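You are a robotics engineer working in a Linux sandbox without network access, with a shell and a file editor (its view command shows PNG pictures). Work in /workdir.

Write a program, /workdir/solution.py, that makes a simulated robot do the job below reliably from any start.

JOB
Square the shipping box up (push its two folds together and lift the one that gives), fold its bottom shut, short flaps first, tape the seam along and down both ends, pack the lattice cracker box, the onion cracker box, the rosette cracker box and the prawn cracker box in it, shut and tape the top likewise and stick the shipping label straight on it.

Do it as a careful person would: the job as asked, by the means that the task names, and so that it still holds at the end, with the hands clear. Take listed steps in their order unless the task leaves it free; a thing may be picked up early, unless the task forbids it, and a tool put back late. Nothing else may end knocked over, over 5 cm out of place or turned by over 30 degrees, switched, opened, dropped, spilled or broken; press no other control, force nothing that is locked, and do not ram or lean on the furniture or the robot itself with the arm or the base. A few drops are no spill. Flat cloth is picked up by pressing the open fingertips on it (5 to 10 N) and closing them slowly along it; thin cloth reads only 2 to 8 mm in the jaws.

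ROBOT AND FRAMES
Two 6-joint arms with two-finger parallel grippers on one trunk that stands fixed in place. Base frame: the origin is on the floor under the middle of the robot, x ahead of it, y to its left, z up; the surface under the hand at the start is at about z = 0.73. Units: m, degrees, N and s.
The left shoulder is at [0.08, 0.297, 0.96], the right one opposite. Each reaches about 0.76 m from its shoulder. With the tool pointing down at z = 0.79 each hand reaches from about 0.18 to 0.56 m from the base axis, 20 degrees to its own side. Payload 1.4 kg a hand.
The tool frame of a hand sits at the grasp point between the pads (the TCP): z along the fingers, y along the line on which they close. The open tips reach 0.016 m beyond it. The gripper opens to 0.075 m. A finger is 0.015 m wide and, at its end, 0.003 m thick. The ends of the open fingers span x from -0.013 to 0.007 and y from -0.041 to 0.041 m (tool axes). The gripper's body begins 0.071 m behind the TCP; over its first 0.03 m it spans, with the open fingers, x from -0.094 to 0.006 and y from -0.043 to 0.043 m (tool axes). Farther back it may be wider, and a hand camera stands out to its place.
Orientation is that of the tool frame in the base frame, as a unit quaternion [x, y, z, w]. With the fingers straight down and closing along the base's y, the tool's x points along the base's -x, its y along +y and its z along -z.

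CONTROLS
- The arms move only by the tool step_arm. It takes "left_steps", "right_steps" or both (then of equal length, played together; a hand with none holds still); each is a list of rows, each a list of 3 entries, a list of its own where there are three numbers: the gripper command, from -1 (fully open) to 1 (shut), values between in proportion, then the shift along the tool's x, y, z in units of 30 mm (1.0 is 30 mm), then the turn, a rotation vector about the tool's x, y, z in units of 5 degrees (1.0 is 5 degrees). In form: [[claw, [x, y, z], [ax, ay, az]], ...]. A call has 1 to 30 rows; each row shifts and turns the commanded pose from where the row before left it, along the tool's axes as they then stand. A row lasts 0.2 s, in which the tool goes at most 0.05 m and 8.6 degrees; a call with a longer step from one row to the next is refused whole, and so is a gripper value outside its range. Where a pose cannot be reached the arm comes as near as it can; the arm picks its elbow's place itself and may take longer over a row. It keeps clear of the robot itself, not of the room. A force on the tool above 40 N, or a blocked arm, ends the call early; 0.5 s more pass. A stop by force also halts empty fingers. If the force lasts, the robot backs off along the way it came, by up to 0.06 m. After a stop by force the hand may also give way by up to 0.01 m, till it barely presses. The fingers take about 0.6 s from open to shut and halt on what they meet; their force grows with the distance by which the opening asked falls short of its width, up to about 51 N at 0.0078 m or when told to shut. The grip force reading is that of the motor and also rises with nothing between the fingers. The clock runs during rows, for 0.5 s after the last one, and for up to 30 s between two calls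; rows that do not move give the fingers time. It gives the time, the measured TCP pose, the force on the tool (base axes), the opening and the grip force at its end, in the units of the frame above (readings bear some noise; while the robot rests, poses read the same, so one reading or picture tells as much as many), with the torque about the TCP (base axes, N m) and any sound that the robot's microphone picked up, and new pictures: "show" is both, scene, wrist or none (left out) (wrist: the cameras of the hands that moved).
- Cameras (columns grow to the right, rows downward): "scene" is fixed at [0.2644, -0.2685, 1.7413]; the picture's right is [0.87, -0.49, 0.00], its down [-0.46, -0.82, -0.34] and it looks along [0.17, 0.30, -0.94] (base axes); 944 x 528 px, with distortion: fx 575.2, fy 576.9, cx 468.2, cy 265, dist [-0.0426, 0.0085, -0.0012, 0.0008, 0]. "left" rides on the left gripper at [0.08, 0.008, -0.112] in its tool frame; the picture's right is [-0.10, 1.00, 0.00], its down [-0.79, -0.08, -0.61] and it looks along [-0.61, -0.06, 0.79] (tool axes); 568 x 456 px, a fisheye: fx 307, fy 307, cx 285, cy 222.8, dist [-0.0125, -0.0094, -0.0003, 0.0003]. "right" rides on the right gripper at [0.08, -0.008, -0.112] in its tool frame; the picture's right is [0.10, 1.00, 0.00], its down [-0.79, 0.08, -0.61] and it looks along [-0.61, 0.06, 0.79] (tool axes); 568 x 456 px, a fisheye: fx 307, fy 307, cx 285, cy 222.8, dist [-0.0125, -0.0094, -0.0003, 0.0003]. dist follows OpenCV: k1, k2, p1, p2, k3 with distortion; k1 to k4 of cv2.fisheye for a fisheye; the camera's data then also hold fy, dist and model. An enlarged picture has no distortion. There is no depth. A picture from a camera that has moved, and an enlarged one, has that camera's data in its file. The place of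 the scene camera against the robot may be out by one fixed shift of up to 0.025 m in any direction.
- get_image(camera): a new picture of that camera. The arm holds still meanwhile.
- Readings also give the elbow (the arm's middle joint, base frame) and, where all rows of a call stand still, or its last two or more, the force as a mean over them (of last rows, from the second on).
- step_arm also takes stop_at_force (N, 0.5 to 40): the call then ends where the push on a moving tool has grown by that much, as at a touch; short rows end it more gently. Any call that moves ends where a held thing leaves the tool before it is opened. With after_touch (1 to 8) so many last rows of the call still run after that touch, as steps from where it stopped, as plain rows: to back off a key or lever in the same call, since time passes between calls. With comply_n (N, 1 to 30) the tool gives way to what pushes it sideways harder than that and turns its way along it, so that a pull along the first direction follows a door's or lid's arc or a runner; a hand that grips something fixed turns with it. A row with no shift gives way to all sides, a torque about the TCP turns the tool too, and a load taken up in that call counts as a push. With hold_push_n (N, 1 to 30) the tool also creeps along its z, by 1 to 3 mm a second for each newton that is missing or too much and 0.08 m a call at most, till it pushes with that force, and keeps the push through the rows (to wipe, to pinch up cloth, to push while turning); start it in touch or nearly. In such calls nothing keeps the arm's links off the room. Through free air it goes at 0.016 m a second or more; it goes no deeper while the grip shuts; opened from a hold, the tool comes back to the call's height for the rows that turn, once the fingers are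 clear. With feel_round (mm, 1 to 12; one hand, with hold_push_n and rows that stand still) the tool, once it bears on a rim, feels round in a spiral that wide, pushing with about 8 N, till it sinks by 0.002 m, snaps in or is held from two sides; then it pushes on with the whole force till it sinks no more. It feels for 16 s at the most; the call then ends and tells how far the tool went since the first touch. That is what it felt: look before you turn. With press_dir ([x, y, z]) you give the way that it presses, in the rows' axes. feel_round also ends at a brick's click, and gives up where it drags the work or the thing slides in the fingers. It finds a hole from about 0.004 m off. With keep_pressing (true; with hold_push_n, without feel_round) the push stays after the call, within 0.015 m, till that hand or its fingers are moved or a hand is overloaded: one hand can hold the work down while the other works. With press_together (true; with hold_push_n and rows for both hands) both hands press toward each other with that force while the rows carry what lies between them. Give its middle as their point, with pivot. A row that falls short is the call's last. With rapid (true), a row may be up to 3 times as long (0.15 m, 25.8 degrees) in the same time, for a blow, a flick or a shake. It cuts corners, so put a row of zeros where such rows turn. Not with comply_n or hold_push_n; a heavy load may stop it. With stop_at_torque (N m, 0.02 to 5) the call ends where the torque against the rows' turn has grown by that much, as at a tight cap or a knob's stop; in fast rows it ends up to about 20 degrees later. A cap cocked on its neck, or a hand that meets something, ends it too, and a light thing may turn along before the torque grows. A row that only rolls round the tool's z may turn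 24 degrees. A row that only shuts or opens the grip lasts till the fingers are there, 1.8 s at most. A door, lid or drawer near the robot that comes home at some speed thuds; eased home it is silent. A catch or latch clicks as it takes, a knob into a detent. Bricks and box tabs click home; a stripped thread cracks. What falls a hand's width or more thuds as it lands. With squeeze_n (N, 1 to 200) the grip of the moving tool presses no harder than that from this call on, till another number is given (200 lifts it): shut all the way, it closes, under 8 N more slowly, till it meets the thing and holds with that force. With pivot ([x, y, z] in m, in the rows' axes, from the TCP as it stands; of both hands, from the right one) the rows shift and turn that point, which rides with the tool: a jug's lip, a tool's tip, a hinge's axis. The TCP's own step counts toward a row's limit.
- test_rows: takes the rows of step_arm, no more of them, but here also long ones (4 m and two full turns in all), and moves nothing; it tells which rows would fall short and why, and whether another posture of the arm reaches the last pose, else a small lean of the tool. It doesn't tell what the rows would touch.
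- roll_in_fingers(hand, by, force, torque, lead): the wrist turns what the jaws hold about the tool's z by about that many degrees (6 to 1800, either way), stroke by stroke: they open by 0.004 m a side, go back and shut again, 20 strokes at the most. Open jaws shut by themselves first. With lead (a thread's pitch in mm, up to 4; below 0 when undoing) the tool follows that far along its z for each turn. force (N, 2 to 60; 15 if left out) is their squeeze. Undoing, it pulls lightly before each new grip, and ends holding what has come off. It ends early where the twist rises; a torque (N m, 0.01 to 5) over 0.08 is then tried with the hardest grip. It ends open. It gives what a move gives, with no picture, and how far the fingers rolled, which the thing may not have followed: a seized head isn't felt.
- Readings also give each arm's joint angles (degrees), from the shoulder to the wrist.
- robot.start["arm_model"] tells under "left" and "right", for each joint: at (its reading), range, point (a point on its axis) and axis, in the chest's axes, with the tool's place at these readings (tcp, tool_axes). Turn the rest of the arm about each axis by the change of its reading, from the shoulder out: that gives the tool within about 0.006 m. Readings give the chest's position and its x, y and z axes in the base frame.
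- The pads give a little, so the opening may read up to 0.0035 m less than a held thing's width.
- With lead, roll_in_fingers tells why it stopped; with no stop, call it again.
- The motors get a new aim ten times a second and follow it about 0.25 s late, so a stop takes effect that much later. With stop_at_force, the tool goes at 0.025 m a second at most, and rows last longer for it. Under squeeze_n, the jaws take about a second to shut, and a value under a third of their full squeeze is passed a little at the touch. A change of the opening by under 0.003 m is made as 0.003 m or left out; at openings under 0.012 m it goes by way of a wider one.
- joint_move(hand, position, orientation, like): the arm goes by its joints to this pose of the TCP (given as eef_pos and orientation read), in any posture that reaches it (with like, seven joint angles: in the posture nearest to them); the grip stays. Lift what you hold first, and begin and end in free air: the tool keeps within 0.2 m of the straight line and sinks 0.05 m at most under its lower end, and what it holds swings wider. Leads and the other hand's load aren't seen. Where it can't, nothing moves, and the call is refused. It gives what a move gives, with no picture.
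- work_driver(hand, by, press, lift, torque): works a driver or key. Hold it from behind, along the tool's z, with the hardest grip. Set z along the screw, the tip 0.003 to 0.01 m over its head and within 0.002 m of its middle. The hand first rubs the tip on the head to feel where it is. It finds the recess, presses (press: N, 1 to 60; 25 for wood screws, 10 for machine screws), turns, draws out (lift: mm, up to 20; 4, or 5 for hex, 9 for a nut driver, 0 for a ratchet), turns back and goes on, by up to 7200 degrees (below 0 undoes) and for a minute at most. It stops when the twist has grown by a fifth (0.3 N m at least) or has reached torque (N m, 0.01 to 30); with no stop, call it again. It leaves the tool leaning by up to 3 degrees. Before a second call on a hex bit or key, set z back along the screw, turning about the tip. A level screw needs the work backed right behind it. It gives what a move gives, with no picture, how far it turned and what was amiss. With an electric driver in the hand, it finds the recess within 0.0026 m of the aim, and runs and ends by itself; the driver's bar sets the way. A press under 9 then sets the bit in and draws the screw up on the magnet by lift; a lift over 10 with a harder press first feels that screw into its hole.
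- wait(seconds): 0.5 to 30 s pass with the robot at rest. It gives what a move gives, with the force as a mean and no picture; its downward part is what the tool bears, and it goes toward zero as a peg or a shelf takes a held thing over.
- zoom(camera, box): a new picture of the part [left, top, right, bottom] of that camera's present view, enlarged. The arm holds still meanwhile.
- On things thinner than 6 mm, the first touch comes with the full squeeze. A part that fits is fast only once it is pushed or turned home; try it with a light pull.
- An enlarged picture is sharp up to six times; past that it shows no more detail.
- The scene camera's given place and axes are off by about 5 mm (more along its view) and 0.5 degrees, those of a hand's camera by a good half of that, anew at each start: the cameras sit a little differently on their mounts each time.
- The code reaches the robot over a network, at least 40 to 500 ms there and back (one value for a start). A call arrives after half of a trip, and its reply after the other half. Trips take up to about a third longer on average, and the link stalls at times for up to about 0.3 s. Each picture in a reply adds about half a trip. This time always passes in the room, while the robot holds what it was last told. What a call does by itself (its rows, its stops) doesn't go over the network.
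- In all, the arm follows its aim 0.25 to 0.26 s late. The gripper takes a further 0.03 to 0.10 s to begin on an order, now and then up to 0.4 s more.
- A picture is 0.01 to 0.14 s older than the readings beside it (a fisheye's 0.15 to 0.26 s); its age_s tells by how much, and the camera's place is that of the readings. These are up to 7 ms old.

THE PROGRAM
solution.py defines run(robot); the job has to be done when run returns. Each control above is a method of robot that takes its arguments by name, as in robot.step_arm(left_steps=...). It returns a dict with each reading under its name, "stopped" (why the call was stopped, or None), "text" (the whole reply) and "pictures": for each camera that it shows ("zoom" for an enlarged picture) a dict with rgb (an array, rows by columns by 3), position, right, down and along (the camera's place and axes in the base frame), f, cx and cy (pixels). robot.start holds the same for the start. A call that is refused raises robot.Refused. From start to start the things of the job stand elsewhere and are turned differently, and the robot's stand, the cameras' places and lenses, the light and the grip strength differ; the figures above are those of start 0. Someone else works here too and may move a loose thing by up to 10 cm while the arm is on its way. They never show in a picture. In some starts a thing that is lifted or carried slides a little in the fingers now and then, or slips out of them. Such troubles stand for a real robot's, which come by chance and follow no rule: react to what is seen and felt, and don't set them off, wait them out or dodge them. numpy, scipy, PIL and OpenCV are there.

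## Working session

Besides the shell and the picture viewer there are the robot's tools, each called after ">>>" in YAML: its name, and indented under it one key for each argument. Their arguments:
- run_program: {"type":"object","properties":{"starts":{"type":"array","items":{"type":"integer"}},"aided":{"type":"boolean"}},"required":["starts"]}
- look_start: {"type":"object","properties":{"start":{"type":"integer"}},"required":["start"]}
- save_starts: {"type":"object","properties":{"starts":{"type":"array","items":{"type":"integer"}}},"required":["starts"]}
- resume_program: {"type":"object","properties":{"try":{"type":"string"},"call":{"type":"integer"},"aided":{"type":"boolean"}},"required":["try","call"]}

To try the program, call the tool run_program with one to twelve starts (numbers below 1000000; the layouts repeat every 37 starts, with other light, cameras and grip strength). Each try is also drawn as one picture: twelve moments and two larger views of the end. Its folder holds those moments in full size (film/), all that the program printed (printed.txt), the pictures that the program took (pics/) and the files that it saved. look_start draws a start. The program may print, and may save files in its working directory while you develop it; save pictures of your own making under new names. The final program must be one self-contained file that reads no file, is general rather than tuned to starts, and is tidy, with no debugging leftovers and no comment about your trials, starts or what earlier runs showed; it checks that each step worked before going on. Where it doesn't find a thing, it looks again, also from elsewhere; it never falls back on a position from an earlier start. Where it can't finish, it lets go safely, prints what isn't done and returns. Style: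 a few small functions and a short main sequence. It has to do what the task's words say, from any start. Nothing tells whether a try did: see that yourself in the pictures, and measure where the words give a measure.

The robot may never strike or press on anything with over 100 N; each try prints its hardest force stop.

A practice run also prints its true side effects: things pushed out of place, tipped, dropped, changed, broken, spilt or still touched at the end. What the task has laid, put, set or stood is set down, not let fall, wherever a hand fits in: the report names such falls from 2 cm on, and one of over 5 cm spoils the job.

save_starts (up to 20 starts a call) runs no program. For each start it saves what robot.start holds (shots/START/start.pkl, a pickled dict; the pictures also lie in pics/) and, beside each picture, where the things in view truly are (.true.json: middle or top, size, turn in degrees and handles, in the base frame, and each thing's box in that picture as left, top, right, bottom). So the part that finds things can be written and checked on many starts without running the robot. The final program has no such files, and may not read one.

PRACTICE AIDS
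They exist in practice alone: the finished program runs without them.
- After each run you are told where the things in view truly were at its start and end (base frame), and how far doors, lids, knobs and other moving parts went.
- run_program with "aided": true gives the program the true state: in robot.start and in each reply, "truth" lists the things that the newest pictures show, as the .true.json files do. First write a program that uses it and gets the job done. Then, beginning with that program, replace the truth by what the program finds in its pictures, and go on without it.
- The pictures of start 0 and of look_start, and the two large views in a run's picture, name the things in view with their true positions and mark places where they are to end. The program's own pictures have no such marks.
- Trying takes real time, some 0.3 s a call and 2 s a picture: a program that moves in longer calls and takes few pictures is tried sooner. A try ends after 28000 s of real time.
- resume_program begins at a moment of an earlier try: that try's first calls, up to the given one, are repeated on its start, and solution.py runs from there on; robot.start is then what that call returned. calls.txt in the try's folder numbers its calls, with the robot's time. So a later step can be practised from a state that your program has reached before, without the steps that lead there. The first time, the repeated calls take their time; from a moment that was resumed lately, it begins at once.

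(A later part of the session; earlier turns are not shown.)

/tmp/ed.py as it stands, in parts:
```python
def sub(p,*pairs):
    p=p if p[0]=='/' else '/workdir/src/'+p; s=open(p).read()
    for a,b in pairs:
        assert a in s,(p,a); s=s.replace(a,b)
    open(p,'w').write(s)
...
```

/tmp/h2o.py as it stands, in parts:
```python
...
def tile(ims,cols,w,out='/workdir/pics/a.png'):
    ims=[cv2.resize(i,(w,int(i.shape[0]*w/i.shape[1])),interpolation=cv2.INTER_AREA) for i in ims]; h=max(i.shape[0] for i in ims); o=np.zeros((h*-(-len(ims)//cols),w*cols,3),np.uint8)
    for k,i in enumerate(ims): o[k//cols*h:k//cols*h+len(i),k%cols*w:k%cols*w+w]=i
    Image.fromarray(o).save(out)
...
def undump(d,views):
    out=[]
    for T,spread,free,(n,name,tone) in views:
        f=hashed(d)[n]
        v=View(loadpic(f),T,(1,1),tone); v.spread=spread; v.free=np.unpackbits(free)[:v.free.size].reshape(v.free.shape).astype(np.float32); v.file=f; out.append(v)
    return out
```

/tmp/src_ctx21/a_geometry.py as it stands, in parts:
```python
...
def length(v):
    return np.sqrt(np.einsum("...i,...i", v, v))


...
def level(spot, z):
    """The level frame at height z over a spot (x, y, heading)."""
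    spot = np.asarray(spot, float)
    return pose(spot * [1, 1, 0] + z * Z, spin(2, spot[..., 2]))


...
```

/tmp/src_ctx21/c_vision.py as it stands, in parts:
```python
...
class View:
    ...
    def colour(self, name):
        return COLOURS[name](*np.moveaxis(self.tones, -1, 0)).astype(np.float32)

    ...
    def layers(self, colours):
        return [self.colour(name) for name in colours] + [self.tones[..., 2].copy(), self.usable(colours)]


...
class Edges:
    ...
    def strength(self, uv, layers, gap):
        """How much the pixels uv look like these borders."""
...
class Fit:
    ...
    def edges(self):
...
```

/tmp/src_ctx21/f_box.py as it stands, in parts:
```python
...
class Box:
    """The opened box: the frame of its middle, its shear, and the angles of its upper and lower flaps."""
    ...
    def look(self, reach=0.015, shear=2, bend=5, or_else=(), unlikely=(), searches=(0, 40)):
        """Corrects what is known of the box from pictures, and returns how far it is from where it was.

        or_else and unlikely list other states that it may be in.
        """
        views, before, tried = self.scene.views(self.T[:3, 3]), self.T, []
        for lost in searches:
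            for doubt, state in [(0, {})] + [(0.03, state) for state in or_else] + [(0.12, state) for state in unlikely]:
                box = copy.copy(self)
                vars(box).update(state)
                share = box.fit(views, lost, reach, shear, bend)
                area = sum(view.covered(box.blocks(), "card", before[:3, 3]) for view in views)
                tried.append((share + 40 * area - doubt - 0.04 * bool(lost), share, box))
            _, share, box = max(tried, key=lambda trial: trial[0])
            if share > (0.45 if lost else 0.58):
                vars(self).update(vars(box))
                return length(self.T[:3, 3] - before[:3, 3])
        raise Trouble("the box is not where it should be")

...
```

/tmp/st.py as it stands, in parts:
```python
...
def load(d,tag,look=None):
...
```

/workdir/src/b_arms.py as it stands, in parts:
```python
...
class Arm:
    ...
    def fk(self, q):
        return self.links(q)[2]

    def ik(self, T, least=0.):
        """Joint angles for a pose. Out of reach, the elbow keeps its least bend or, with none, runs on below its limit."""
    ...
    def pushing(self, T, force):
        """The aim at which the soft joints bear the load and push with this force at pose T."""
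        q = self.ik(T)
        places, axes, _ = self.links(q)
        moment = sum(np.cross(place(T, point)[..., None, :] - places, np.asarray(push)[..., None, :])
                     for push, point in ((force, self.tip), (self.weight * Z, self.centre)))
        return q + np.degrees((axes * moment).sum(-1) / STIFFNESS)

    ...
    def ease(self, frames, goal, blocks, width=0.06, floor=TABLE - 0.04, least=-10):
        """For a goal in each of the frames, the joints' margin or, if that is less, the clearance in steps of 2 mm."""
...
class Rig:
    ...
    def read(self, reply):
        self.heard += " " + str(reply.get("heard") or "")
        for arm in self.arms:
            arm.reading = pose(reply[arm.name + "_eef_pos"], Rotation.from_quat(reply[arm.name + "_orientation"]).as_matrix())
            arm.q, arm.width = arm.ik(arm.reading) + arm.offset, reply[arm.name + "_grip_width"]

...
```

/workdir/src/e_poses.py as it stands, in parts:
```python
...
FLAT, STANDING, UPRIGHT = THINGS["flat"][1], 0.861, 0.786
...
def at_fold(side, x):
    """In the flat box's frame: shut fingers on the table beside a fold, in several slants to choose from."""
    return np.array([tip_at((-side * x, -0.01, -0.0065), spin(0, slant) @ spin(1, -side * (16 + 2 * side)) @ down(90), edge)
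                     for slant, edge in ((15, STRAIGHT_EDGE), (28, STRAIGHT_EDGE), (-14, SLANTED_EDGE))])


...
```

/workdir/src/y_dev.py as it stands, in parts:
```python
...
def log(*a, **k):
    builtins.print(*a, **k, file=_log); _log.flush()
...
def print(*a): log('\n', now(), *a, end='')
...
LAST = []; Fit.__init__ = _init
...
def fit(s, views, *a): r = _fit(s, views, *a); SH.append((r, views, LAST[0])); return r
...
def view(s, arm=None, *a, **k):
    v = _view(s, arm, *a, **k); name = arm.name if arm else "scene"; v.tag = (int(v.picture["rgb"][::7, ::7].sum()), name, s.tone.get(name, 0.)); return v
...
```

View /workdir/pics/a.png

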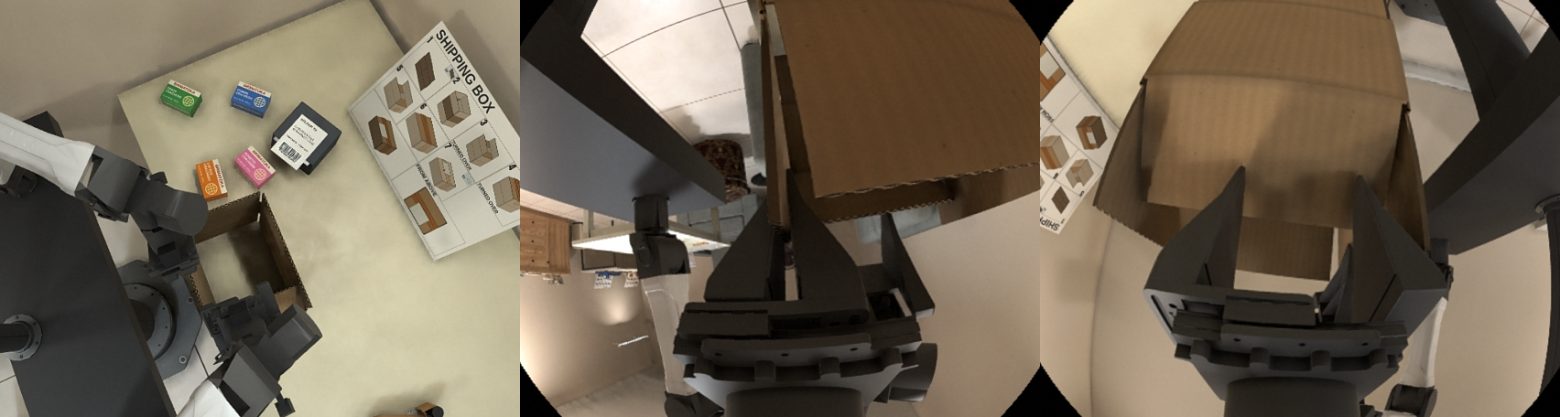

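```bash
cd /workdir && cat /tmp/v3.py; cat dev/g.sh; W=260 dev/g.sh 133 41 "^== " 14
```

```text
exec(open('/tmp/h2.py').read())
ims=[]
for a in sys.argv[1:]:
    d,n=a.split(':'); d='/workdir/runs/'+d.replace('_','_start'); L=pickle.load(open(f'{d}/look_{n}.pkl','rb')); vs=undump(d,L['views'])
    ims+=[v.picture['rgb'][36:492,200:768] if 'scene' in v.file else v.picture['rgb'] for v in vs]+[np.zeros((456,568,3),np.uint8)]*(3-len(vs))
tile(ims,3,520)
#!/bin/bash
# g.sh RUN START "from regex" lines [skip]
grep -m1 -E "$3" -A $4 /workdir/runs/$1_start$2/log.txt | tail -n +${5:-1} | sed -E 's/\[[lr] gap[^]]*\]//g; s/ [lr]-?[0-9]+,-?[0-9]+,-?[0-9]+//g; s/\(row [0-9]+: /(/g; s/ degrees\)/)/g; s/short by //g' | cut -c1-${W:-200}
== 3 fold_short_flaps #0 t=308
 #4 take (0.420,-0.061,-71) mv5 43[-1,3,3,-3] 67 T41[0,-0,0,1] e14,9,-0/1  spot (0.428,-0.064,-92) 14
 #16 fold_shor (0.385,-0.123,-94) mv15 43[-1,-0,-4,0] 55/54 T41[0,-0,-3,1] e17,11,-3/1 
 #27 square (0.412,-0.102,-92) mv9 64[1,0,-5,3] 54/16 T62[0,2,-3,1] e19,8,-4/2 
  #29 L1791  f0,3,2 T70[0,3,-3,1] @38,-24,5/2,-0,-3 F -8,102,60 17,42,57
  #30 L1768  f2,4,2 f-1,-2,0 T85[0,5,-2,1] @22,-20,6/1,-2,-4 F -12,100,58 -1,35,54
  #31 L1768  f3,-0,2 f-4,-0,-1 T90[0,11,-3,1] @12,-20,5/2,-1,-2 F -17,93,62 -15,28,59
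  #32 L1768  f3,-1,2 f-3,-0,-1 T90[0,12,-3,1] @8,-19,4/2,0,-2 F -16,91,57 -14,26,56
  #33 L1768  f5,1,3 f-4,-1,-1 T90[0,24,-4,1] @8,-18,3/1,1,-1 F -29,94,58 -27,29,55
  #34 L1768  f4,0,2 f-4,0,-1 T89[0,37,-5,1] @7,-17,3/1,1,-1 F -41,95,52 -38,30,49
 #37 look (0.422,-0.065,-92) mv2 90[-1,32,-4,1] 46/21/14/38 T89[0,37,-5,1] e18,9,-3/2 
  #38 L1768  f4,0,3 f-3,-0,-1 T89[0,51,-5,1] @7,-16,2/0,1,-1 F -53,94,45 -51,29,41
  #39 L1768  f5,0,2 f-3,1,-1 T88[0,54,-5,1] @8,-16,2/0,1,-1 F -62,94,48 -58,29,43
  #40 L1768  f4,-0,4 f-4,1,-0 T87[0,63,-6,-0] @8,-16,2/-0,1,-1 F -68,94,41 -64,29,36
  #41 L1768  f3,-3,5 f-3,2,-1 T87[0,81,-7,-2] @5,-10,2/0,1,-0 F -75,98,26 -72,33,21
```

```bash
cd /workdir && cat /tmp/h2.py | cut -c1-240; cat /tmp/st.py; cat /tmp/t2.py | cut -c1-240
```

```text
import os,sys,glob,json,pickle,time; os.chdir('/tmp')
from PIL import Image
exec(''.join(open(f).read() for f in sorted(glob.glob('/workdir/src/[a-x]_*.py'))))
np.set_printoptions(precision=3,suppress=True,linewidth=200)
def tile(ims,cols,w,out='/workdir/pics/a.png'):
    ims=[cv2.resize(i,(w,int(i.shape[0]*w/i.shape[1])),interpolation=cv2.INTER_AREA) for i in ims]; h=max(i.shape[0] for i in ims); o=np.zeros((h*-(-len(ims)//cols),w*cols,3),np.uint8)
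    for k,i in enumerate(ims): o[k//cols*h:k//cols*h+len(i),k%cols*w:k%cols*w+w]=i
    Image.fromarray(o).save(out)
def loadpic(f):
    p=json.load(open(f[:-4]+'.json')); p['rgb']=np.array(Image.open(f).convert('RGB')); p['dist']=np.array(p.get('dist',[0]*5)); return p
def draw(view,fits=(),r=1):
    im=np.ascontiguousarray(view.picture['rgb']).copy(); im[view.free<0.5]=im[view.free<0.5]//2+np.array([0,0,60],np.uint8)
    for f in fits:
        for e in f.edges():
            if e.view is view:
                for (u,v),o in zip(e.uv,e.outline): cv2.circle(im,(int(round(u)),int(round(v))),r,(255,0,0) if o else (0,255,255),-1)
    return im
class Fake:
    class Refused(Exception): pass
    def __init__(s,n): s.start=pickle.load(open(f'/workdir/shots/{n}/start.pkl','rb'))
    def get_image(s,camera): return s.start
    def step_arm(s,**k):
        for h in('left','right'):
            if h+'_steps' in k:
                T=pose(s.start[h+'_eef_pos'],Rotation.from_quat(s.start[h+'_orientation']).as_matrix())
                for g,d,w in k[h+'_steps']: T=T@pose(np.array(d)*0.03,Rotation.from_rotvec(np.array(w)*5,degrees=True).as_matrix())
                s.start[h+'_eef_pos']=T[:3,3]; s.start[h+'_orientation']=Rotation.from_matrix(T[:3,:3]).as_quat(); s.start[h+'_grip_width']=(1-g)*0.0375
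        return s.start
HS={}
def hashed(d):
    if d not in HS: HS[d]={int(np.array(Image.open(g).convert('RGB'))[::7,::7].sum()):g for g in glob.glob(d+'/pics/*.png')}
    return HS[d]
def undump(d,views):
    out=[]
    for T,spread,free,(n,name,tone) in views:
        f=hashed(d)[n]
        v=View(loadpic(f),T,(1,1),tone); v.spread=spread; v.free=np.unpackbits(free)[:v.free.size].reshape(v.free.shape).astype(np.float32); v.file=f; out.append(v)
    return out
exec(open('/tmp/h2.py').read())
def load(d,tag,look=None):
    d='/workdir/runs/'+d.replace('_','_start'); data=pickle.load(open(f'{d}/state_{tag}.pkl','rb'))
    objs={k:c.__new__(c) for k,c in dict(scene=Scene,rig=Rig,left=Arm,right=Arm,box=Box).items()}
    def dec(v): return objs[v[1:]] if isinstance(v,str) and v[:1]=='@' else type(v)(map(dec,v)) if isinstance(v,(tuple,list)) else v
    for k,o in objs.items(): vars(o).update({a:dec(v) for a,v in data[k].items()})
    s=objs['scene']; s.form={n:THINGS[n] if n=='gun' else f for n,f in s.form.items()}; s.rig.robot=Fake(0); s.dir=d
    if look:
        L=pickle.load(open(f'{d}/look_{look}.pkl','rb')); s.L=L
        for k in ('T','shear','upper','lower'): setattr(s.box,k,L[k])
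        for T,_,_,(_,name,_) in L['views']:
            for a in s.rig.arms:
                if a.name==name: a.aim=T@inverse(a.mount); a.q=a.ik(a.aim)
    return s
exec(open('/tmp/h2.py').read())
import re
def area(box,fit):
    out=[]
    for view,n in zip(fit.views,fit.nudges):
        v=copy.copy(view); v.T=nudged(view.T,n); v.free=view.usable(["card"])
        out.append(((v.free-v.without(box.blocks()).free)*(2*view.colour("card")-1)).sum()*(length((v.T-box.T)[:3,3])/v.picture["f"])**2*1e4)
    return np.array(out)
_F=Fit.__init__; LAST=[]
def _i(s,*a,**k): _F(s,*a,**k); LAST[:]=[s]
Fit.__init__=_i
class S: rig=None
def test(d,n,extra=lambda g:[]):
    g=pickle.load(open(f'{d}/look_{n}.pkl','rb')); vs=undump(d,g['views'])
    a=dict(zip(('reach','shear','bend','or_else'),g['a'])); a=dict(dict(reach=0.015,shear=2,bend=5,or_else=()),**a,**g['k']); out=[]
    for st in [{},*a['or_else'],*extra(g)]:
        b=Box(S(),g['T'],g['shear']); b.upper,b.lower=g['upper'],g['lower']; vars(b).update(st)
        sh=b.fit(vs,False,a['reach'],a['shear'],a['bend']); A=area(b,LAST[0]); out.append((sh,A,b))
    base=out[0][1]
    return ' | '.join('%.0f[%s] %.0f %s=%.0f'%(b.shear,','.join('%.0f'%u for u in b.upper),100*sh,','.join('%.0f'%x for x in A-base),(A-base).sum()) for sh,A,b in out)
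if __name__=='__main__':
  for d in sys.argv[1:]:
    d='/workdir/runs/'+d
    for l in open(d+'/log.txt'):
        m=re.match(r' #(\d+) (\w+) .*\] ([\d/]+) (T\S+)',l)
        if m and ('/' in m[3] or m[2]=='tape_seam'):
            ex=lambda g:[dict(upper=np.array([90,90,53,53.]))] if m[2]=='tape_seam' else [dict(upper=np.where(np.array(g['a'][2])==15,150,g['upper']))] if m[2]=='look' and len(g['a'][3])==2 else []
            print(d[-2:],m[1],m[2][:5],m[4],test(d,m[1],ex))
```

```bash
cd /workdir && python3 - <<'P'
import re,glob,collections
import numpy as np
for d in sorted(glob.glob('runs/12[2-6]_start*')):
    try: L=open(d+'/log.txt').read().split('\n')
    except: continue
    S=[]
    for l in L:
        m=re.match(r' #(\d+) (\w+) \(.*\] ([\d/]+) (T\S+)',l)
        if m: S.append((max(map(int,m[3].split('/'))),m[2],m[1]))
    if len(S)>10: print(d[5:],len(S),int(np.median([s[0] for s in S])),' '.join('%d:%s#%s'%(s[0],s[1][:6],s[2]) for s in sorted(S)[:4]))
P
```

```text
122_start18 40 84 34:locate#928 58:locate#598 58:take#179 63:fold_n#280
122_start21 47 88 70:fold_s#166 70:prise#126 72:take#206 73:slide#400
122_start22 34 83 39:locate#598 41:locate#589 48:locate#607 49:take#171
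122_start23 55 83 47:locate#497 54:fold_s#833 59:take#343 66:fold_s#883
122_start28 57 79 38:take#808 43:take#792 45:stow#657 46:take#680
122_start31 138 92 58:slide#895 62:slide#312 62:slide#329 62:slide#891
122_start34 30 87 58:stand_#184 71:fold_s#217 76:look#272 79:locate#343
122_start36 43 85 24:locate#523 62:locate#436 64:locate#532 65:square#291
122_start6 90 85 21:look#556 54:slide#147 60:slide#443 62:slide#439
122_start9 27 76 30:locate#321 34:locate#339 35:locate#330 52:fold_l#312
126_start41 42 71 46:look#257 46:look#278 50:look#301 52:look#205
126_start42 56 82 48:locate#298 60:fold_l#369 61:take#220 65:take#172
126_start45 78 89 58:slide#858 58:slide#866 59:slide#862 61:square#579
126_start47 56 82 59:roll_o#491 60:square#194 67:prise#147 69:slide#473
126_start48 50 84 67:fold_s#290 70:slide#419 71:take#250 76:fold_s#646
126_start49 54 83 70:square#221 70:take#474 71:fold_s#210 73:stand_#180
126_start51 61 84 61:square#205 68:fold_s#345 68:fold_s#726 69:take#662
126_start52 62 84 60:fold_s#130 61:fold_s#212 62:square#142 64:look#186
126_start54 46 83 63:fold_s#187 67:look#209 70:fold_s#265 72:square#199
126_start56 54 81 64:look#276 67:fold_n#308 69:fold_s#692 70:fold_l#749
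```

```bash
cd /workdir && cat > /tmp/t7.py <<'P'
import sys; A=sys.argv[1:]; sys.argv=sys.argv[:1]
exec(open('/tmp/t2.py').read().split("if __name__")[0])
ims=[]
for a in A:
    d,n=a.split(':'); d='/workdir/runs/'+d.replace('_','_start'); g=pickle.load(open(f'{d}/look_{n}.pkl','rb')); vs=undump(d,g['views'])
    k=dict(zip(('reach','shear','bend','or_else'),g['a'])); k=dict(dict(reach=0.015,shear=2,bend=5,or_else=()),**k,**g['k'])
    b=Box(S(),g['T'],g['shear']); b.upper,b.lower=g['upper'],g['lower']
    sh=b.fit(vs,False,k['reach'],k['shear'],k['bend']); F=LAST[0]; print(a,sh,F.hits.sum(),F.sought.sum())
    for e in F.edges():
        offsets = np.linspace(-1, 1, 25)[:, None] * np.maximum(0.002 * e.scale, 2)
        st = e.strength(e.uv + offsets[..., None] * e.normal, F.layers[e.view], 1.5).max(0)
        u, v = np.clip(e.uv + np.array([[[-3]], [[3]]]) * e.normal, 0, e.view.size - 1).astype(int).T
        c = e.outline & (F.layers[e.view][-1][v, u].min(1) > 0.5)
        im=np.ascontiguousarray(np.repeat((255*e.view.colour('card'))[...,None],3,-1).astype(np.uint8)//2+e.view.picture['rgb']//2); im[F.layers[e.view][-1]<0.5]=(0,0,60)
        for (x,y),s,cc in zip(e.uv,st,c):
            if cc: cv2.circle(im,(int(x),int(y)),2,(0,255,0) if s>0.3 else (255,0,0),-1)
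        print('  ',e.view.file[-14:],c.sum(),(c&(st>0.3)).sum()); ims.append(im[36:492,200:768] if 'scene' in e.view.file else im)
    ims+=[np.zeros((456,568,3),np.uint8)]*(-len(ims)%3)
tile(ims,3,520)
P
python3 /tmp/t7.py 133_41:37 126_41:205
```

```text
133_41:37 0.4659090909090909 41.0 83.0
   /221_scene.png 33 15
   s/222_left.png 22 3
   /223_right.png 25 21
126_41:205 0.17 17.0 95.0
   /229_scene.png 55 10
   s/230_left.png 17 3
   /231_right.png 17 1
```

View /workdir/pics/a.png

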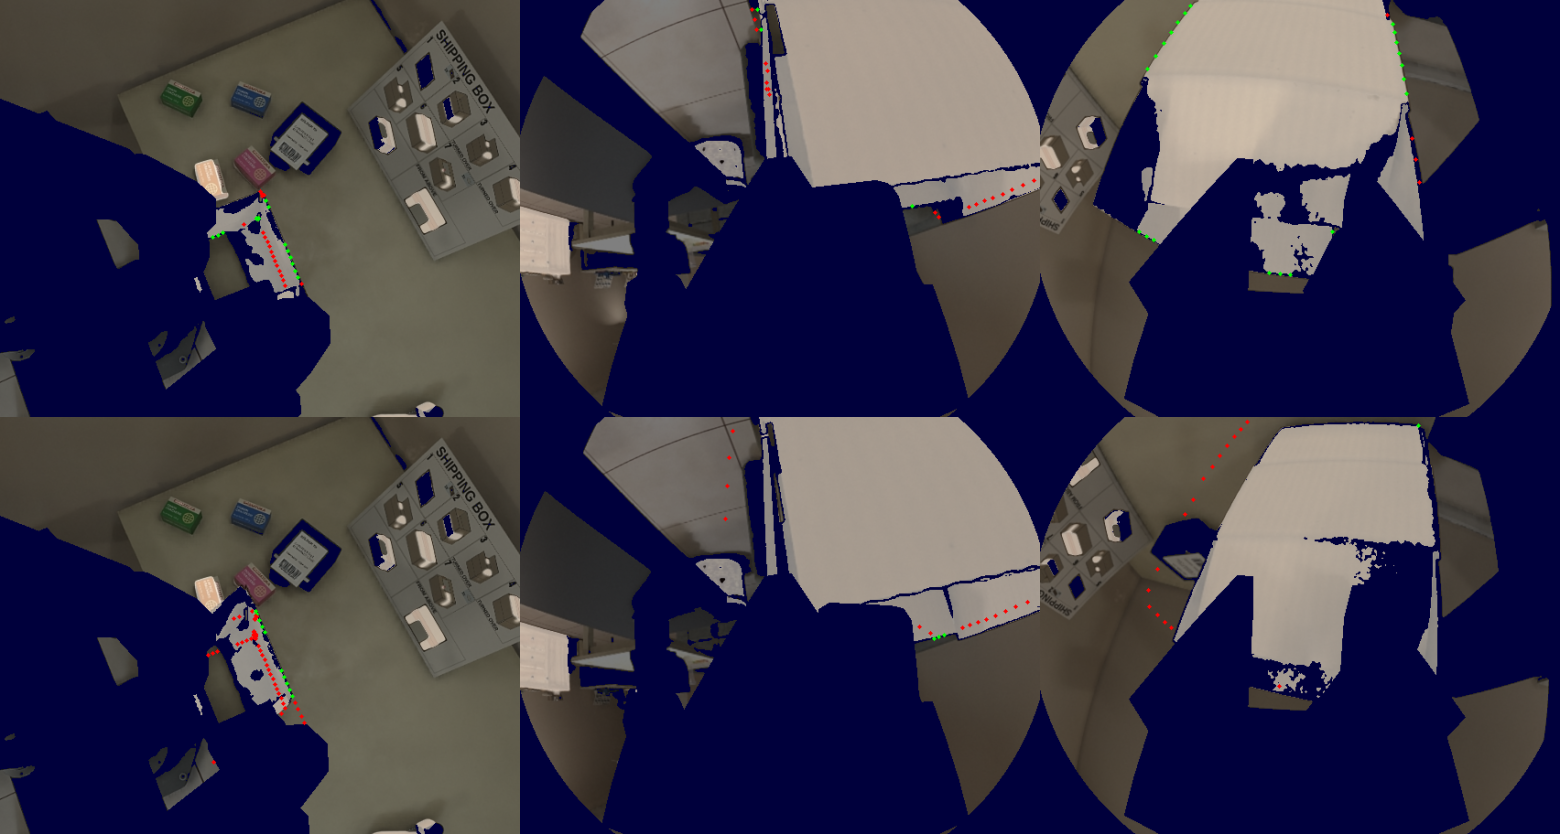

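```bash
cd /workdir && python3 - <<'P'
exec(open('/tmp/ed.py').read())
sub('f_box.py',("if share > (0.45 if lost else 0.58):","if share > (0.58 if not lost else 0.33 if self.grip else 0.45):"))
P
W=170 dev/g.sh 126 45 "^== 1 " 62
```

```text
== 1 unfold #127 t=260 spot (0.524,-0.172,-75) 12
 #131 slide (0.525,-0.178,-61) mv1 2[-0,0,-0,-0] 92 T2[0,-0,0,0] e-0,5,-0/0 
 #138 slide (0.534,-0.178,-70) mv11 2[-0,0,-0,-0] 94 T2[0,-0,0,0] e-1,6,-0/0 
 #141 slide (0.532,-0.175,-76) mv3 2[-0,0,-0,-0] 93 T2[0,-0,-0,0] e-1,6,-0/0 
 #144 slide (0.532,-0.176,-76) mv1 2[-0,0,-0,-0] 96 T2[0,-0,-0,0] e-0,5,-0/0 
 #149 prise (0.532,-0.177,-76) mv1 2[-0,0,-0,-0] 95 T2[0,-0,-0,0] e-0,4,-0/0 
 #162 prise (0.537,-0.190,-76) mv14 3[-0,-0,0,-0] 96/35 T2[0,0,0,0] e0,4,1/0  spot (0.524,-0.172,-76) 12
 #166 slide (0.536,-0.190,-76) mv1 2[-0,0,0,-0] 94 T2[0,0,0,0] e-0,5,-0/0 
 #173 slide (0.537,-0.186,-75) mv19 2[-0,0,0,-0] 94 T2[0,0,-0,0] e-1,5,-0/0 
 #176 slide (0.529,-0.168,-73) mv11 2[-0,0,0,-0] 94 T2[0,0,-0,0] e-1,5,-0/0 
 #179 slide (0.529,-0.169,-73) mv1 2[-0,0,0,-0] 94 T2[0,0,-0,0] e-0,4,-0/0 
 #184 prise (0.529,-0.169,-73) mv0 2[-0,0,0,-0] 95 T2[0,0,-0,0] e-0,4,-0/0 
 #198 prise (0.536,-0.189,-73) mv21 3[-0,-0,-0,0] 96/35 T2[0,0,0,0] e-0,4,1/0  spot (0.524,-0.172,-75) 12
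 #202 slide (0.536,-0.189,-73) mv0 2[-0,0,0,-0] 95 T2[0,-,0,0] e-1,5,-1/0 
 #209 slide (0.536,-0.187,-73) mv19 2[-0,0,0,-0] 93 T2[0,-,-0,0] e-0,6,-1/0 
 #212 slide (0.529,-0.168,-74) mv12 2[-0,0,0,-0] 94 T2[0,-,-0,0] e-1,6,-1/0 
 #215 slide (0.530,-0.168,-74) mv1 2[-0,0,0,-0] 95 T2[0,-,-0,0] e-0,5,-1/0 
 #220 prise (0.529,-0.169,-74) mv1 2[-0,0,0,-0] 94 T2[0,0,-0,0] e-1,4,-0/0 
 #248 prise (0.526,-0.151,-74) mv19 3[-0,-0,-0,-0] 90/87 T2[0,0,0,0] e-1,4,1/0  spot (0.524,-0.148,-75) 18
 #253 prise (0.526,-0.150,-74) mv1 2[-0,0,0,0] 92 T2[0,0,0,0] e-1,5,-0/0 
 #267 prise (0.528,-0.162,-73) mv12 3[-0,0,0,0] 97/32 T2[0,0,0,0] e1,4,1/0  spot (0.524,-0.160,-75) 16
 #272 prise (0.528,-0.162,-73) mv1 2[-0,0,0,0] 94 T2[0,0,0,0] e-0,4,-0/0 
 #300 prise (0.520,-0.143,-75) mv21 3[-1,0,0,-0] 89/65 T2[0,0,0,0] e-1,5,1/0 
 #300 Trouble: the flat box would not open unfold
== 51 recover #300 t=662
 #309 locate (0.520,-0.144,-75) mv2 3[-1,-2,-1,-2] 97/21/19/12/15/96/16/29/33/95/36/19/30 T2[0,0,0,0] e-1,3,1/0 
== 101 unfold #312 t=678 spot (0.524,-0.148,-75) 18
 #317 prise (0.519,-0.144,-74) mv1 2[-1,-2,-1,-2] 96 T2[0,0,0,0] e-2,4,0/0 
 #331 prise (0.524,-0.153,-74) mv11 3[-2,-2,-1,-2] 97/38 T2[0,0,0,0] e-1,4,1/1  spot (0.524,-0.148,-75) 18
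 #336 prise (0.523,-0.154,-74) mv1 2[-0,0,0,0] 95 T2[0,0,0,0] e-1,4,-0/0 
 #350 prise (0.528,-0.163,-76) mv11 3[-1,0,0,0] 96/34 T2[0,0,0,0] e-0,4,0/0  spot (0.524,-0.160,-76) 16
 #355 prise (0.528,-0.163,-76) mv0 2[-0,0,0,0] 94 T2[0,0,0,0] e-0,4,-0/0 
 #381 prise (0.522,-0.144,-76) mv21 3[-0,-0,0,-0] 91/86 T2[0,0,0,-] e-1,5,1/0  spot (0.524,-0.148,-76) 18
 #386 prise (0.522,-0.144,-76) mv0 2[-0,0,-0,0] 94 T2[0,0,0,0] e-1,5,-0/0 
 #410 prise (0.525,-0.158,-76) mv15 3[-0,-0,0,0] 97/34 T2[0,0,0,0] e0,4,0/0  spot (0.524,-0.160,-76) 16
 #415 prise (0.524,-0.158,-76) mv1 2[-0,0,0,0] 95 T2[0,0,0,0] e-1,4,-0/0 
 #443 prise (0.517,-0.140,-76) mv20 3[-0,0,0,-0] 87/87 T2[0,0,0,-] e-0,5,1/0 
 #443 Trouble: the flat box would not open unfold
== 151 recover #443 t=1041
 #452 locate (0.517,-0.141,-76) mv2 3[-2,-1,-1,-2] 96/14/17/14/24/96/96/11/34/95/60/14/34 T2[0,0,0,0] e-1,3,1/0 
== 201 unfold #455 t=1058 spot (0.512,-0.136,-76) 13
 #460 prise (0.517,-0.141,-76) mv1 2[-2,-1,-1,-2] 96 T2[0,0,0,0] e-0,4,-0/0 
 #474 prise (0.520,-0.152,-75) mv12 3[-1,-1,-1,-2] 96/34 T2[0,0,0,0] e0,5,1/0  spot (0.524,-0.148,-75) 18
 #479 prise (0.519,-0.152,-75) mv2 2[-0,0,-0,0] 91 T2[0,0,0,0] e-1,4,-0/0 
 #507 prise (0.518,-0.138,-73) mv17 9[-0,0,0,-0] 90/90 T8[0,0,0,0] e-1,5,1/0  spot (0.512,-0.136,-75) 12
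 #512 prise (0.521,-0.142,-73) mv4 2[-0,0,0,-0] 78 T8[0,0,0,0] e1,1,-8/0  STOP 522 in row 18 (left hand): the arm was blocked (hand on something    STOP 527 in row 18 (le
 #532 prise (0.515,-0.135,-73) mv28 21[-0,-0,0,-0] 92/88 T21[0,0,-,0] e0,4,-0/0 
== 2 stand_up #532 t=1274 spot (0.416,-0.064,-70) 16
 #536 stand_up (0.514,-0.136,-73) mv1 21[-0,0,0,-1] 91 T21[0,0,0,0] e-0,3,1/0 
 #551 stand_up (0.416,-0.066,-70) mv2 40[-2,-2,-0,1] 81 T37[0,0,0,1] e0,1,-0/0 
== 3 fold_short_flaps #551 t=1312
 #555 take (0.413,-0.064,-70) mv4 39[-1,-3,1,-2] 93 T37[0,0,0,1] e-2,5,-0/0  spot (0.452,-0.064,-92) 14
 #567 fold_shor (0.410,-0.121,-93) mv11 38[-1,-6,-5,2] 73 T37[0,0,-4,1] e-0,9,-3/-1 
 #579 square (0.437,-0.095,-90) mv6 66[2,-6,-7,4] 61 T63[0,2,-3,1] e-3,7,-6/2 
 #590 look (0.449,-0.057,-91) mv8 90[2,31,-8,1] 62/38 T91[0,31,-5,1] e-1,6,-4/1 
 #601 look (0.439,-0.073,-93) mv11 87[-1,93,-8,1] 77/66/74/74 T87[0,115,-5,0] e1,2,-1/0 
 #605 take (0.437,-0.071,-93) mv2 88[-1,91,-6,0] 79 T87[0,114,-5,0] e-1,4,-1/0 
 #623 look (0.437,-0.088,-91) mv14 90[20,90,-6,2] 73/45 T92[16,84,-1,0] e1,2,-2/1 
 #633 look (0.440,-0.078,-93) mv5 88[97,91,-5,1] 76/59/78/80 T88[99,84,-1,-0] e1,3,-1/0 
 #637 take (0.440,-0.077,-93) mv1 88[92,94,-4,1] 72 T88[99,84,-1,-0] e1,4,-1/0 
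 #650 fold_shor (0.435,-0.084,-93) mv8 89[92,95,-4,57] 68 T89[88,88,-1,57] e1,2,-2/0 
== 4 fold_long_flaps #650 t=1463 spot (0.464,-0.124,-40) 24
 #659 fold_near (0.450,-0.123,-43) mv12 88[92,96,-4,57] 78 T88[88,89,-1,58] e-0,3,-4/0 
```

```bash
cd /workdir && python3 - <<'P'
import re,glob
for d in sorted(glob.glob('runs/11[0-9]_start*')+glob.glob('runs/12[0-9]_start*')):
    try: L=open(d+'/log.txt').read().split('\n')
    except: continue
    P=[m for l in L for m in [re.match(r' #(\d+) prise \((\S+),(\S+),(\S+)\) mv(\d+) (\d+)\[.*\] ([\d/]+) T(\d+)',l)] if m]
    out=[]
    for a,b in zip(P,P[1:]):
        if '/' in b[7] and int(b[1])-int(a[1])<45: out.append('%d:%s'%(int(b[1])-int(a[1]),b[8]))
    if out: print(d[5:].replace('start',''),'(%s,%s,%s)'%(P[0][2],P[0][3],P[0][4]),' '.join(out))
P
```

```text
113_12 (0.496,-0.149,-74) 28:25
113_13 (0.484,-0.215,-95) 16:25
113_17 (0.492,-0.203,-112) 10:25
113_19 (0.448,-0.186,-111) 14:2 14:2 14:2 14:2 14:2 14:2
113_20 (0.465,-0.211,-105) 16:23
113_24 (0.476,-0.173,-99) 18:23
113_26 (0.498,-0.216,-98) 17:25
113_27 (0.446,-0.209,-111) 14:24
113_76 (0.482,-0.236,-96) 16:25
113_79 (0.486,-0.175,-94) 18:23
116_19 (0.449,-0.186,-111) 14:24
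117_18 (0.461,-0.187,-97) 13:2 17:23
117_22 (0.469,-0.163,-96) 17:23
117_28 (0.450,-0.234,-115) 14:2 16:22
117_31 (0.335,-0.246,-128) 38:2 38:2 14:2 14:2 13:2 13:2 12:2 13:2 13:2 12:2 13:2 13:2 13:2 14:2 13:2 11:2 13:2 12:2 13:2 13:2 13:2 14:2 13:2 14:2 14:2
117_6 (0.391,-0.309,-124) 30:2 29:2 13:2 30:2 34:2 12:2 12:2 35:2 26:2 12:2 13:2 32:2 13:2 23:2 23:2 19:2 17:2 27:2 14:2 28:2 35:2 12:2 13:2 32:2 30:2
117_9 (0.429,-0.272,-118) 17:22
118_111 (0.468,-0.160,-100) 16:22 18:23
118_112 (0.423,-0.213,-117) 13:24
118_113 (0.476,-0.229,-96) 17:24
118_114 (0.497,-0.133,-69) 14:2 30:2 29:2 20:26
118_116 (0.486,-0.187,-88) 18:25
118_118 (0.450,-0.141,-111) 14:2 23:22
118_119 (0.463,-0.240,-100) 17:23
118_122 (0.482,-0.225,-100) 20:24
118_123 (0.469,-0.204,-112) 14:2 16:21
118_124 (0.486,-0.213,-96) 28:24
122_18 (0.441,-0.286,-111) 14:24
122_21 (0.394,-0.243,-128) 12:22
122_22 (0.444,-0.270,-118) 11:24
122_23 (0.377,-0.285,-129) 11:23
122_28 (0.445,-0.244,-109) 19:22
122_31 (0.382,0.009,-128) 13:2 12:2 12:2 12:2 12:2 12:2 16:2 20:23
122_34 (0.444,-0.223,-122) 14:2 19:22
122_36 (0.381,-0.065,-130) 15:24
122_6 (0.365,-0.024,-136) 12:2 12:2 12:2 12:2 12:2 13:2 14:2 13:2 13:2 14:2 21:24
122_9 (0.430,-0.273,-119) 13:24
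126_41 (0.496,-0.151,-83) 17:24
126_42 (0.510,-0.150,-81) 18:25
126_45 (0.532,-0.177,-76) 13:2 14:2 28:2 14:2 28:2 14:2 14:2 26:2 24:2 28:2 14:2 28:8 20:21
126_47 (0.474,-0.257,-98) 18:24
126_48 (0.506,-0.196,-82) 13:2 26:25
126_49 (0.500,-0.122,-71) 21:23
126_51 (0.471,-0.151,-95) 13:2 18:22
126_52 (0.481,-0.069,-87) 17:23
126_54 (0.480,-0.189,-105) 16:23
126_56 (0.507,-0.176,-80) 19:24
```

```bash
cd /workdir && cat > /tmp/o1.py <<'P'
exec(open('/tmp/st.py').read())
s=load('126_45',1); L,R=s.rig.arms
def cap(arm,T,f):
    for F in np.arange(5,45,1.):
        q=arm.ik(T); a=arm.fk(arm.pushing(T,F*f))
        if length(a[:3,3]-T[:3,3])>0.095: break
    return F
for nm,spot in (('45 bad',(0.529,-0.169,-74)),('114 4',(0.497,-0.133,-69)),('49 1',(0.5,-0.122,-71)),('48 2',(0.506,-0.196,-82)),('41 1',(0.496,-0.151,-83)),('47 1',(0.474,-0.257,-98)),('112 1',(0.423,-0.213,-117)),('21 1',(0.394,-0.243,-128)),('31',(0.382,0.009,-128)),('6',(0.365,-0.024,-136))):
    F=level(spot,FLAT); out=nm
    for arm in (L,R):
        P=at_fold(arm.side,0.217); sc=arm.ease(F,P,[],0); k=(np.minimum(sc,10)).argmax(); T=F@at_fold(arm.side,0.195)[k]
        f=F[:3,0]*arm.side
        out+='  | %s slant%d %s cap %d  dq %s'%(arm.name[0],k,sc.round(),cap(arm,T,f),(arm.pushing(T,20*f)-arm.ik(T)).round())
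    print(out)
P
python3 /tmp/o1.py
```

```text
45 bad  | l slant0 [20. 20. 20.] cap 13  dq [  5.  -2.  -4. -20. -13.   5.]  | r slant1 [-11.  20. -58.] cap 14  dq [  7.   2.   2.  14. -18.   5.]
114 4  | l slant0 [20. 20. 20.] cap 12  dq [  4.  -3.  -5. -22. -12.   5.]  | r slant1 [  7.  20. -48.] cap 14  dq [  7.   2.   3.  14. -18.   5.]
49 1  | l slant0 [20. 20. 20.] cap 13  dq [  4.  -2.  -4. -21. -13.   5.]  | r slant0 [ 11.  20. -45.] cap 15  dq [  7.   1.   2.  12. -19.   5.]
48 2  | l slant0 [20. 20.  9.] cap 13  dq [  5.  -2.  -3. -18. -15.   5.]  | r slant0 [ 20.  20. -33.] cap 15  dq [  6.   1.   2.  12. -19.   5.]
41 1  | l slant0 [20. 20. 17.] cap 14  dq [  5.  -2.  -3. -16. -16.   5.]  | r slant0 [ 20.  20. -21.] cap 16  dq [  6.   1.   2.   9. -20.   5.]
47 1  | l slant0 [ 16.  20. -40.] cap 14  dq [  7.  -1.  -2. -13. -17.   5.]  | r slant0 [20. 20. 10.] cap 17  dq [  6.   1.   2.  10. -20.   5.]
112 1  | l slant1 [  0.  20. -60.] cap 15  dq [  8.  -0.  -0.  -2. -20.   5.]  | r slant0 [12.  2. 20.] cap 24  dq [  4.  -0.  -0.  -0. -20.   5.]
21 1  | l slant1 [-29.   8. -86.] cap 14  dq [  9.   0.   0.   1. -20.   5.]  | r slant2 [-16. -23.  11.] cap 27  dq [  3.  -0.  -0.  -1. -20.   5.]
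31  | l slant0 [ 20.  20. -29.] cap 15  dq [  6.   1.   2.  13. -18.   5.]  | r slant2 [-20. -23.   7.] cap 13  dq [  1.  -3.  -6. -23.  -9.   5.]
6  | l slant0 [ 13.  20. -40.] cap 15  dq [  6.   2.   2.  14. -18.   5.]  | r slant2 [-20. -23.  -4.] cap 12  dq [ -0.  -3.  -6. -25.  -6.   5.]
```

```bash
cd /workdir; grep -E "STOP 52[27]" runs/126_start45/log.txt | cut -c1-700
```

```text
 #512 prise (0.521,-0.142,-73) mv4 2[-0,0,0,-0] 78 T8[0,0,0,0] e1,1,-8/0 l-2,1,-4 r-2,1,0  STOP 522 in row 18 (left hand): the arm was blocked (hand on something  [l gap88/19 q2,-1,-1,-14,-9,2 f0] [r gap78/15 q4,-0,4,6,-8,3 f2] STOP 527 in row 18 (left hand): the arm was blocked (hand on something  [l gap80/16 q2,-1,-3,-11,-7,2 f1] [r gap44/9 q2,2,1,4,-4,1 f1]
```

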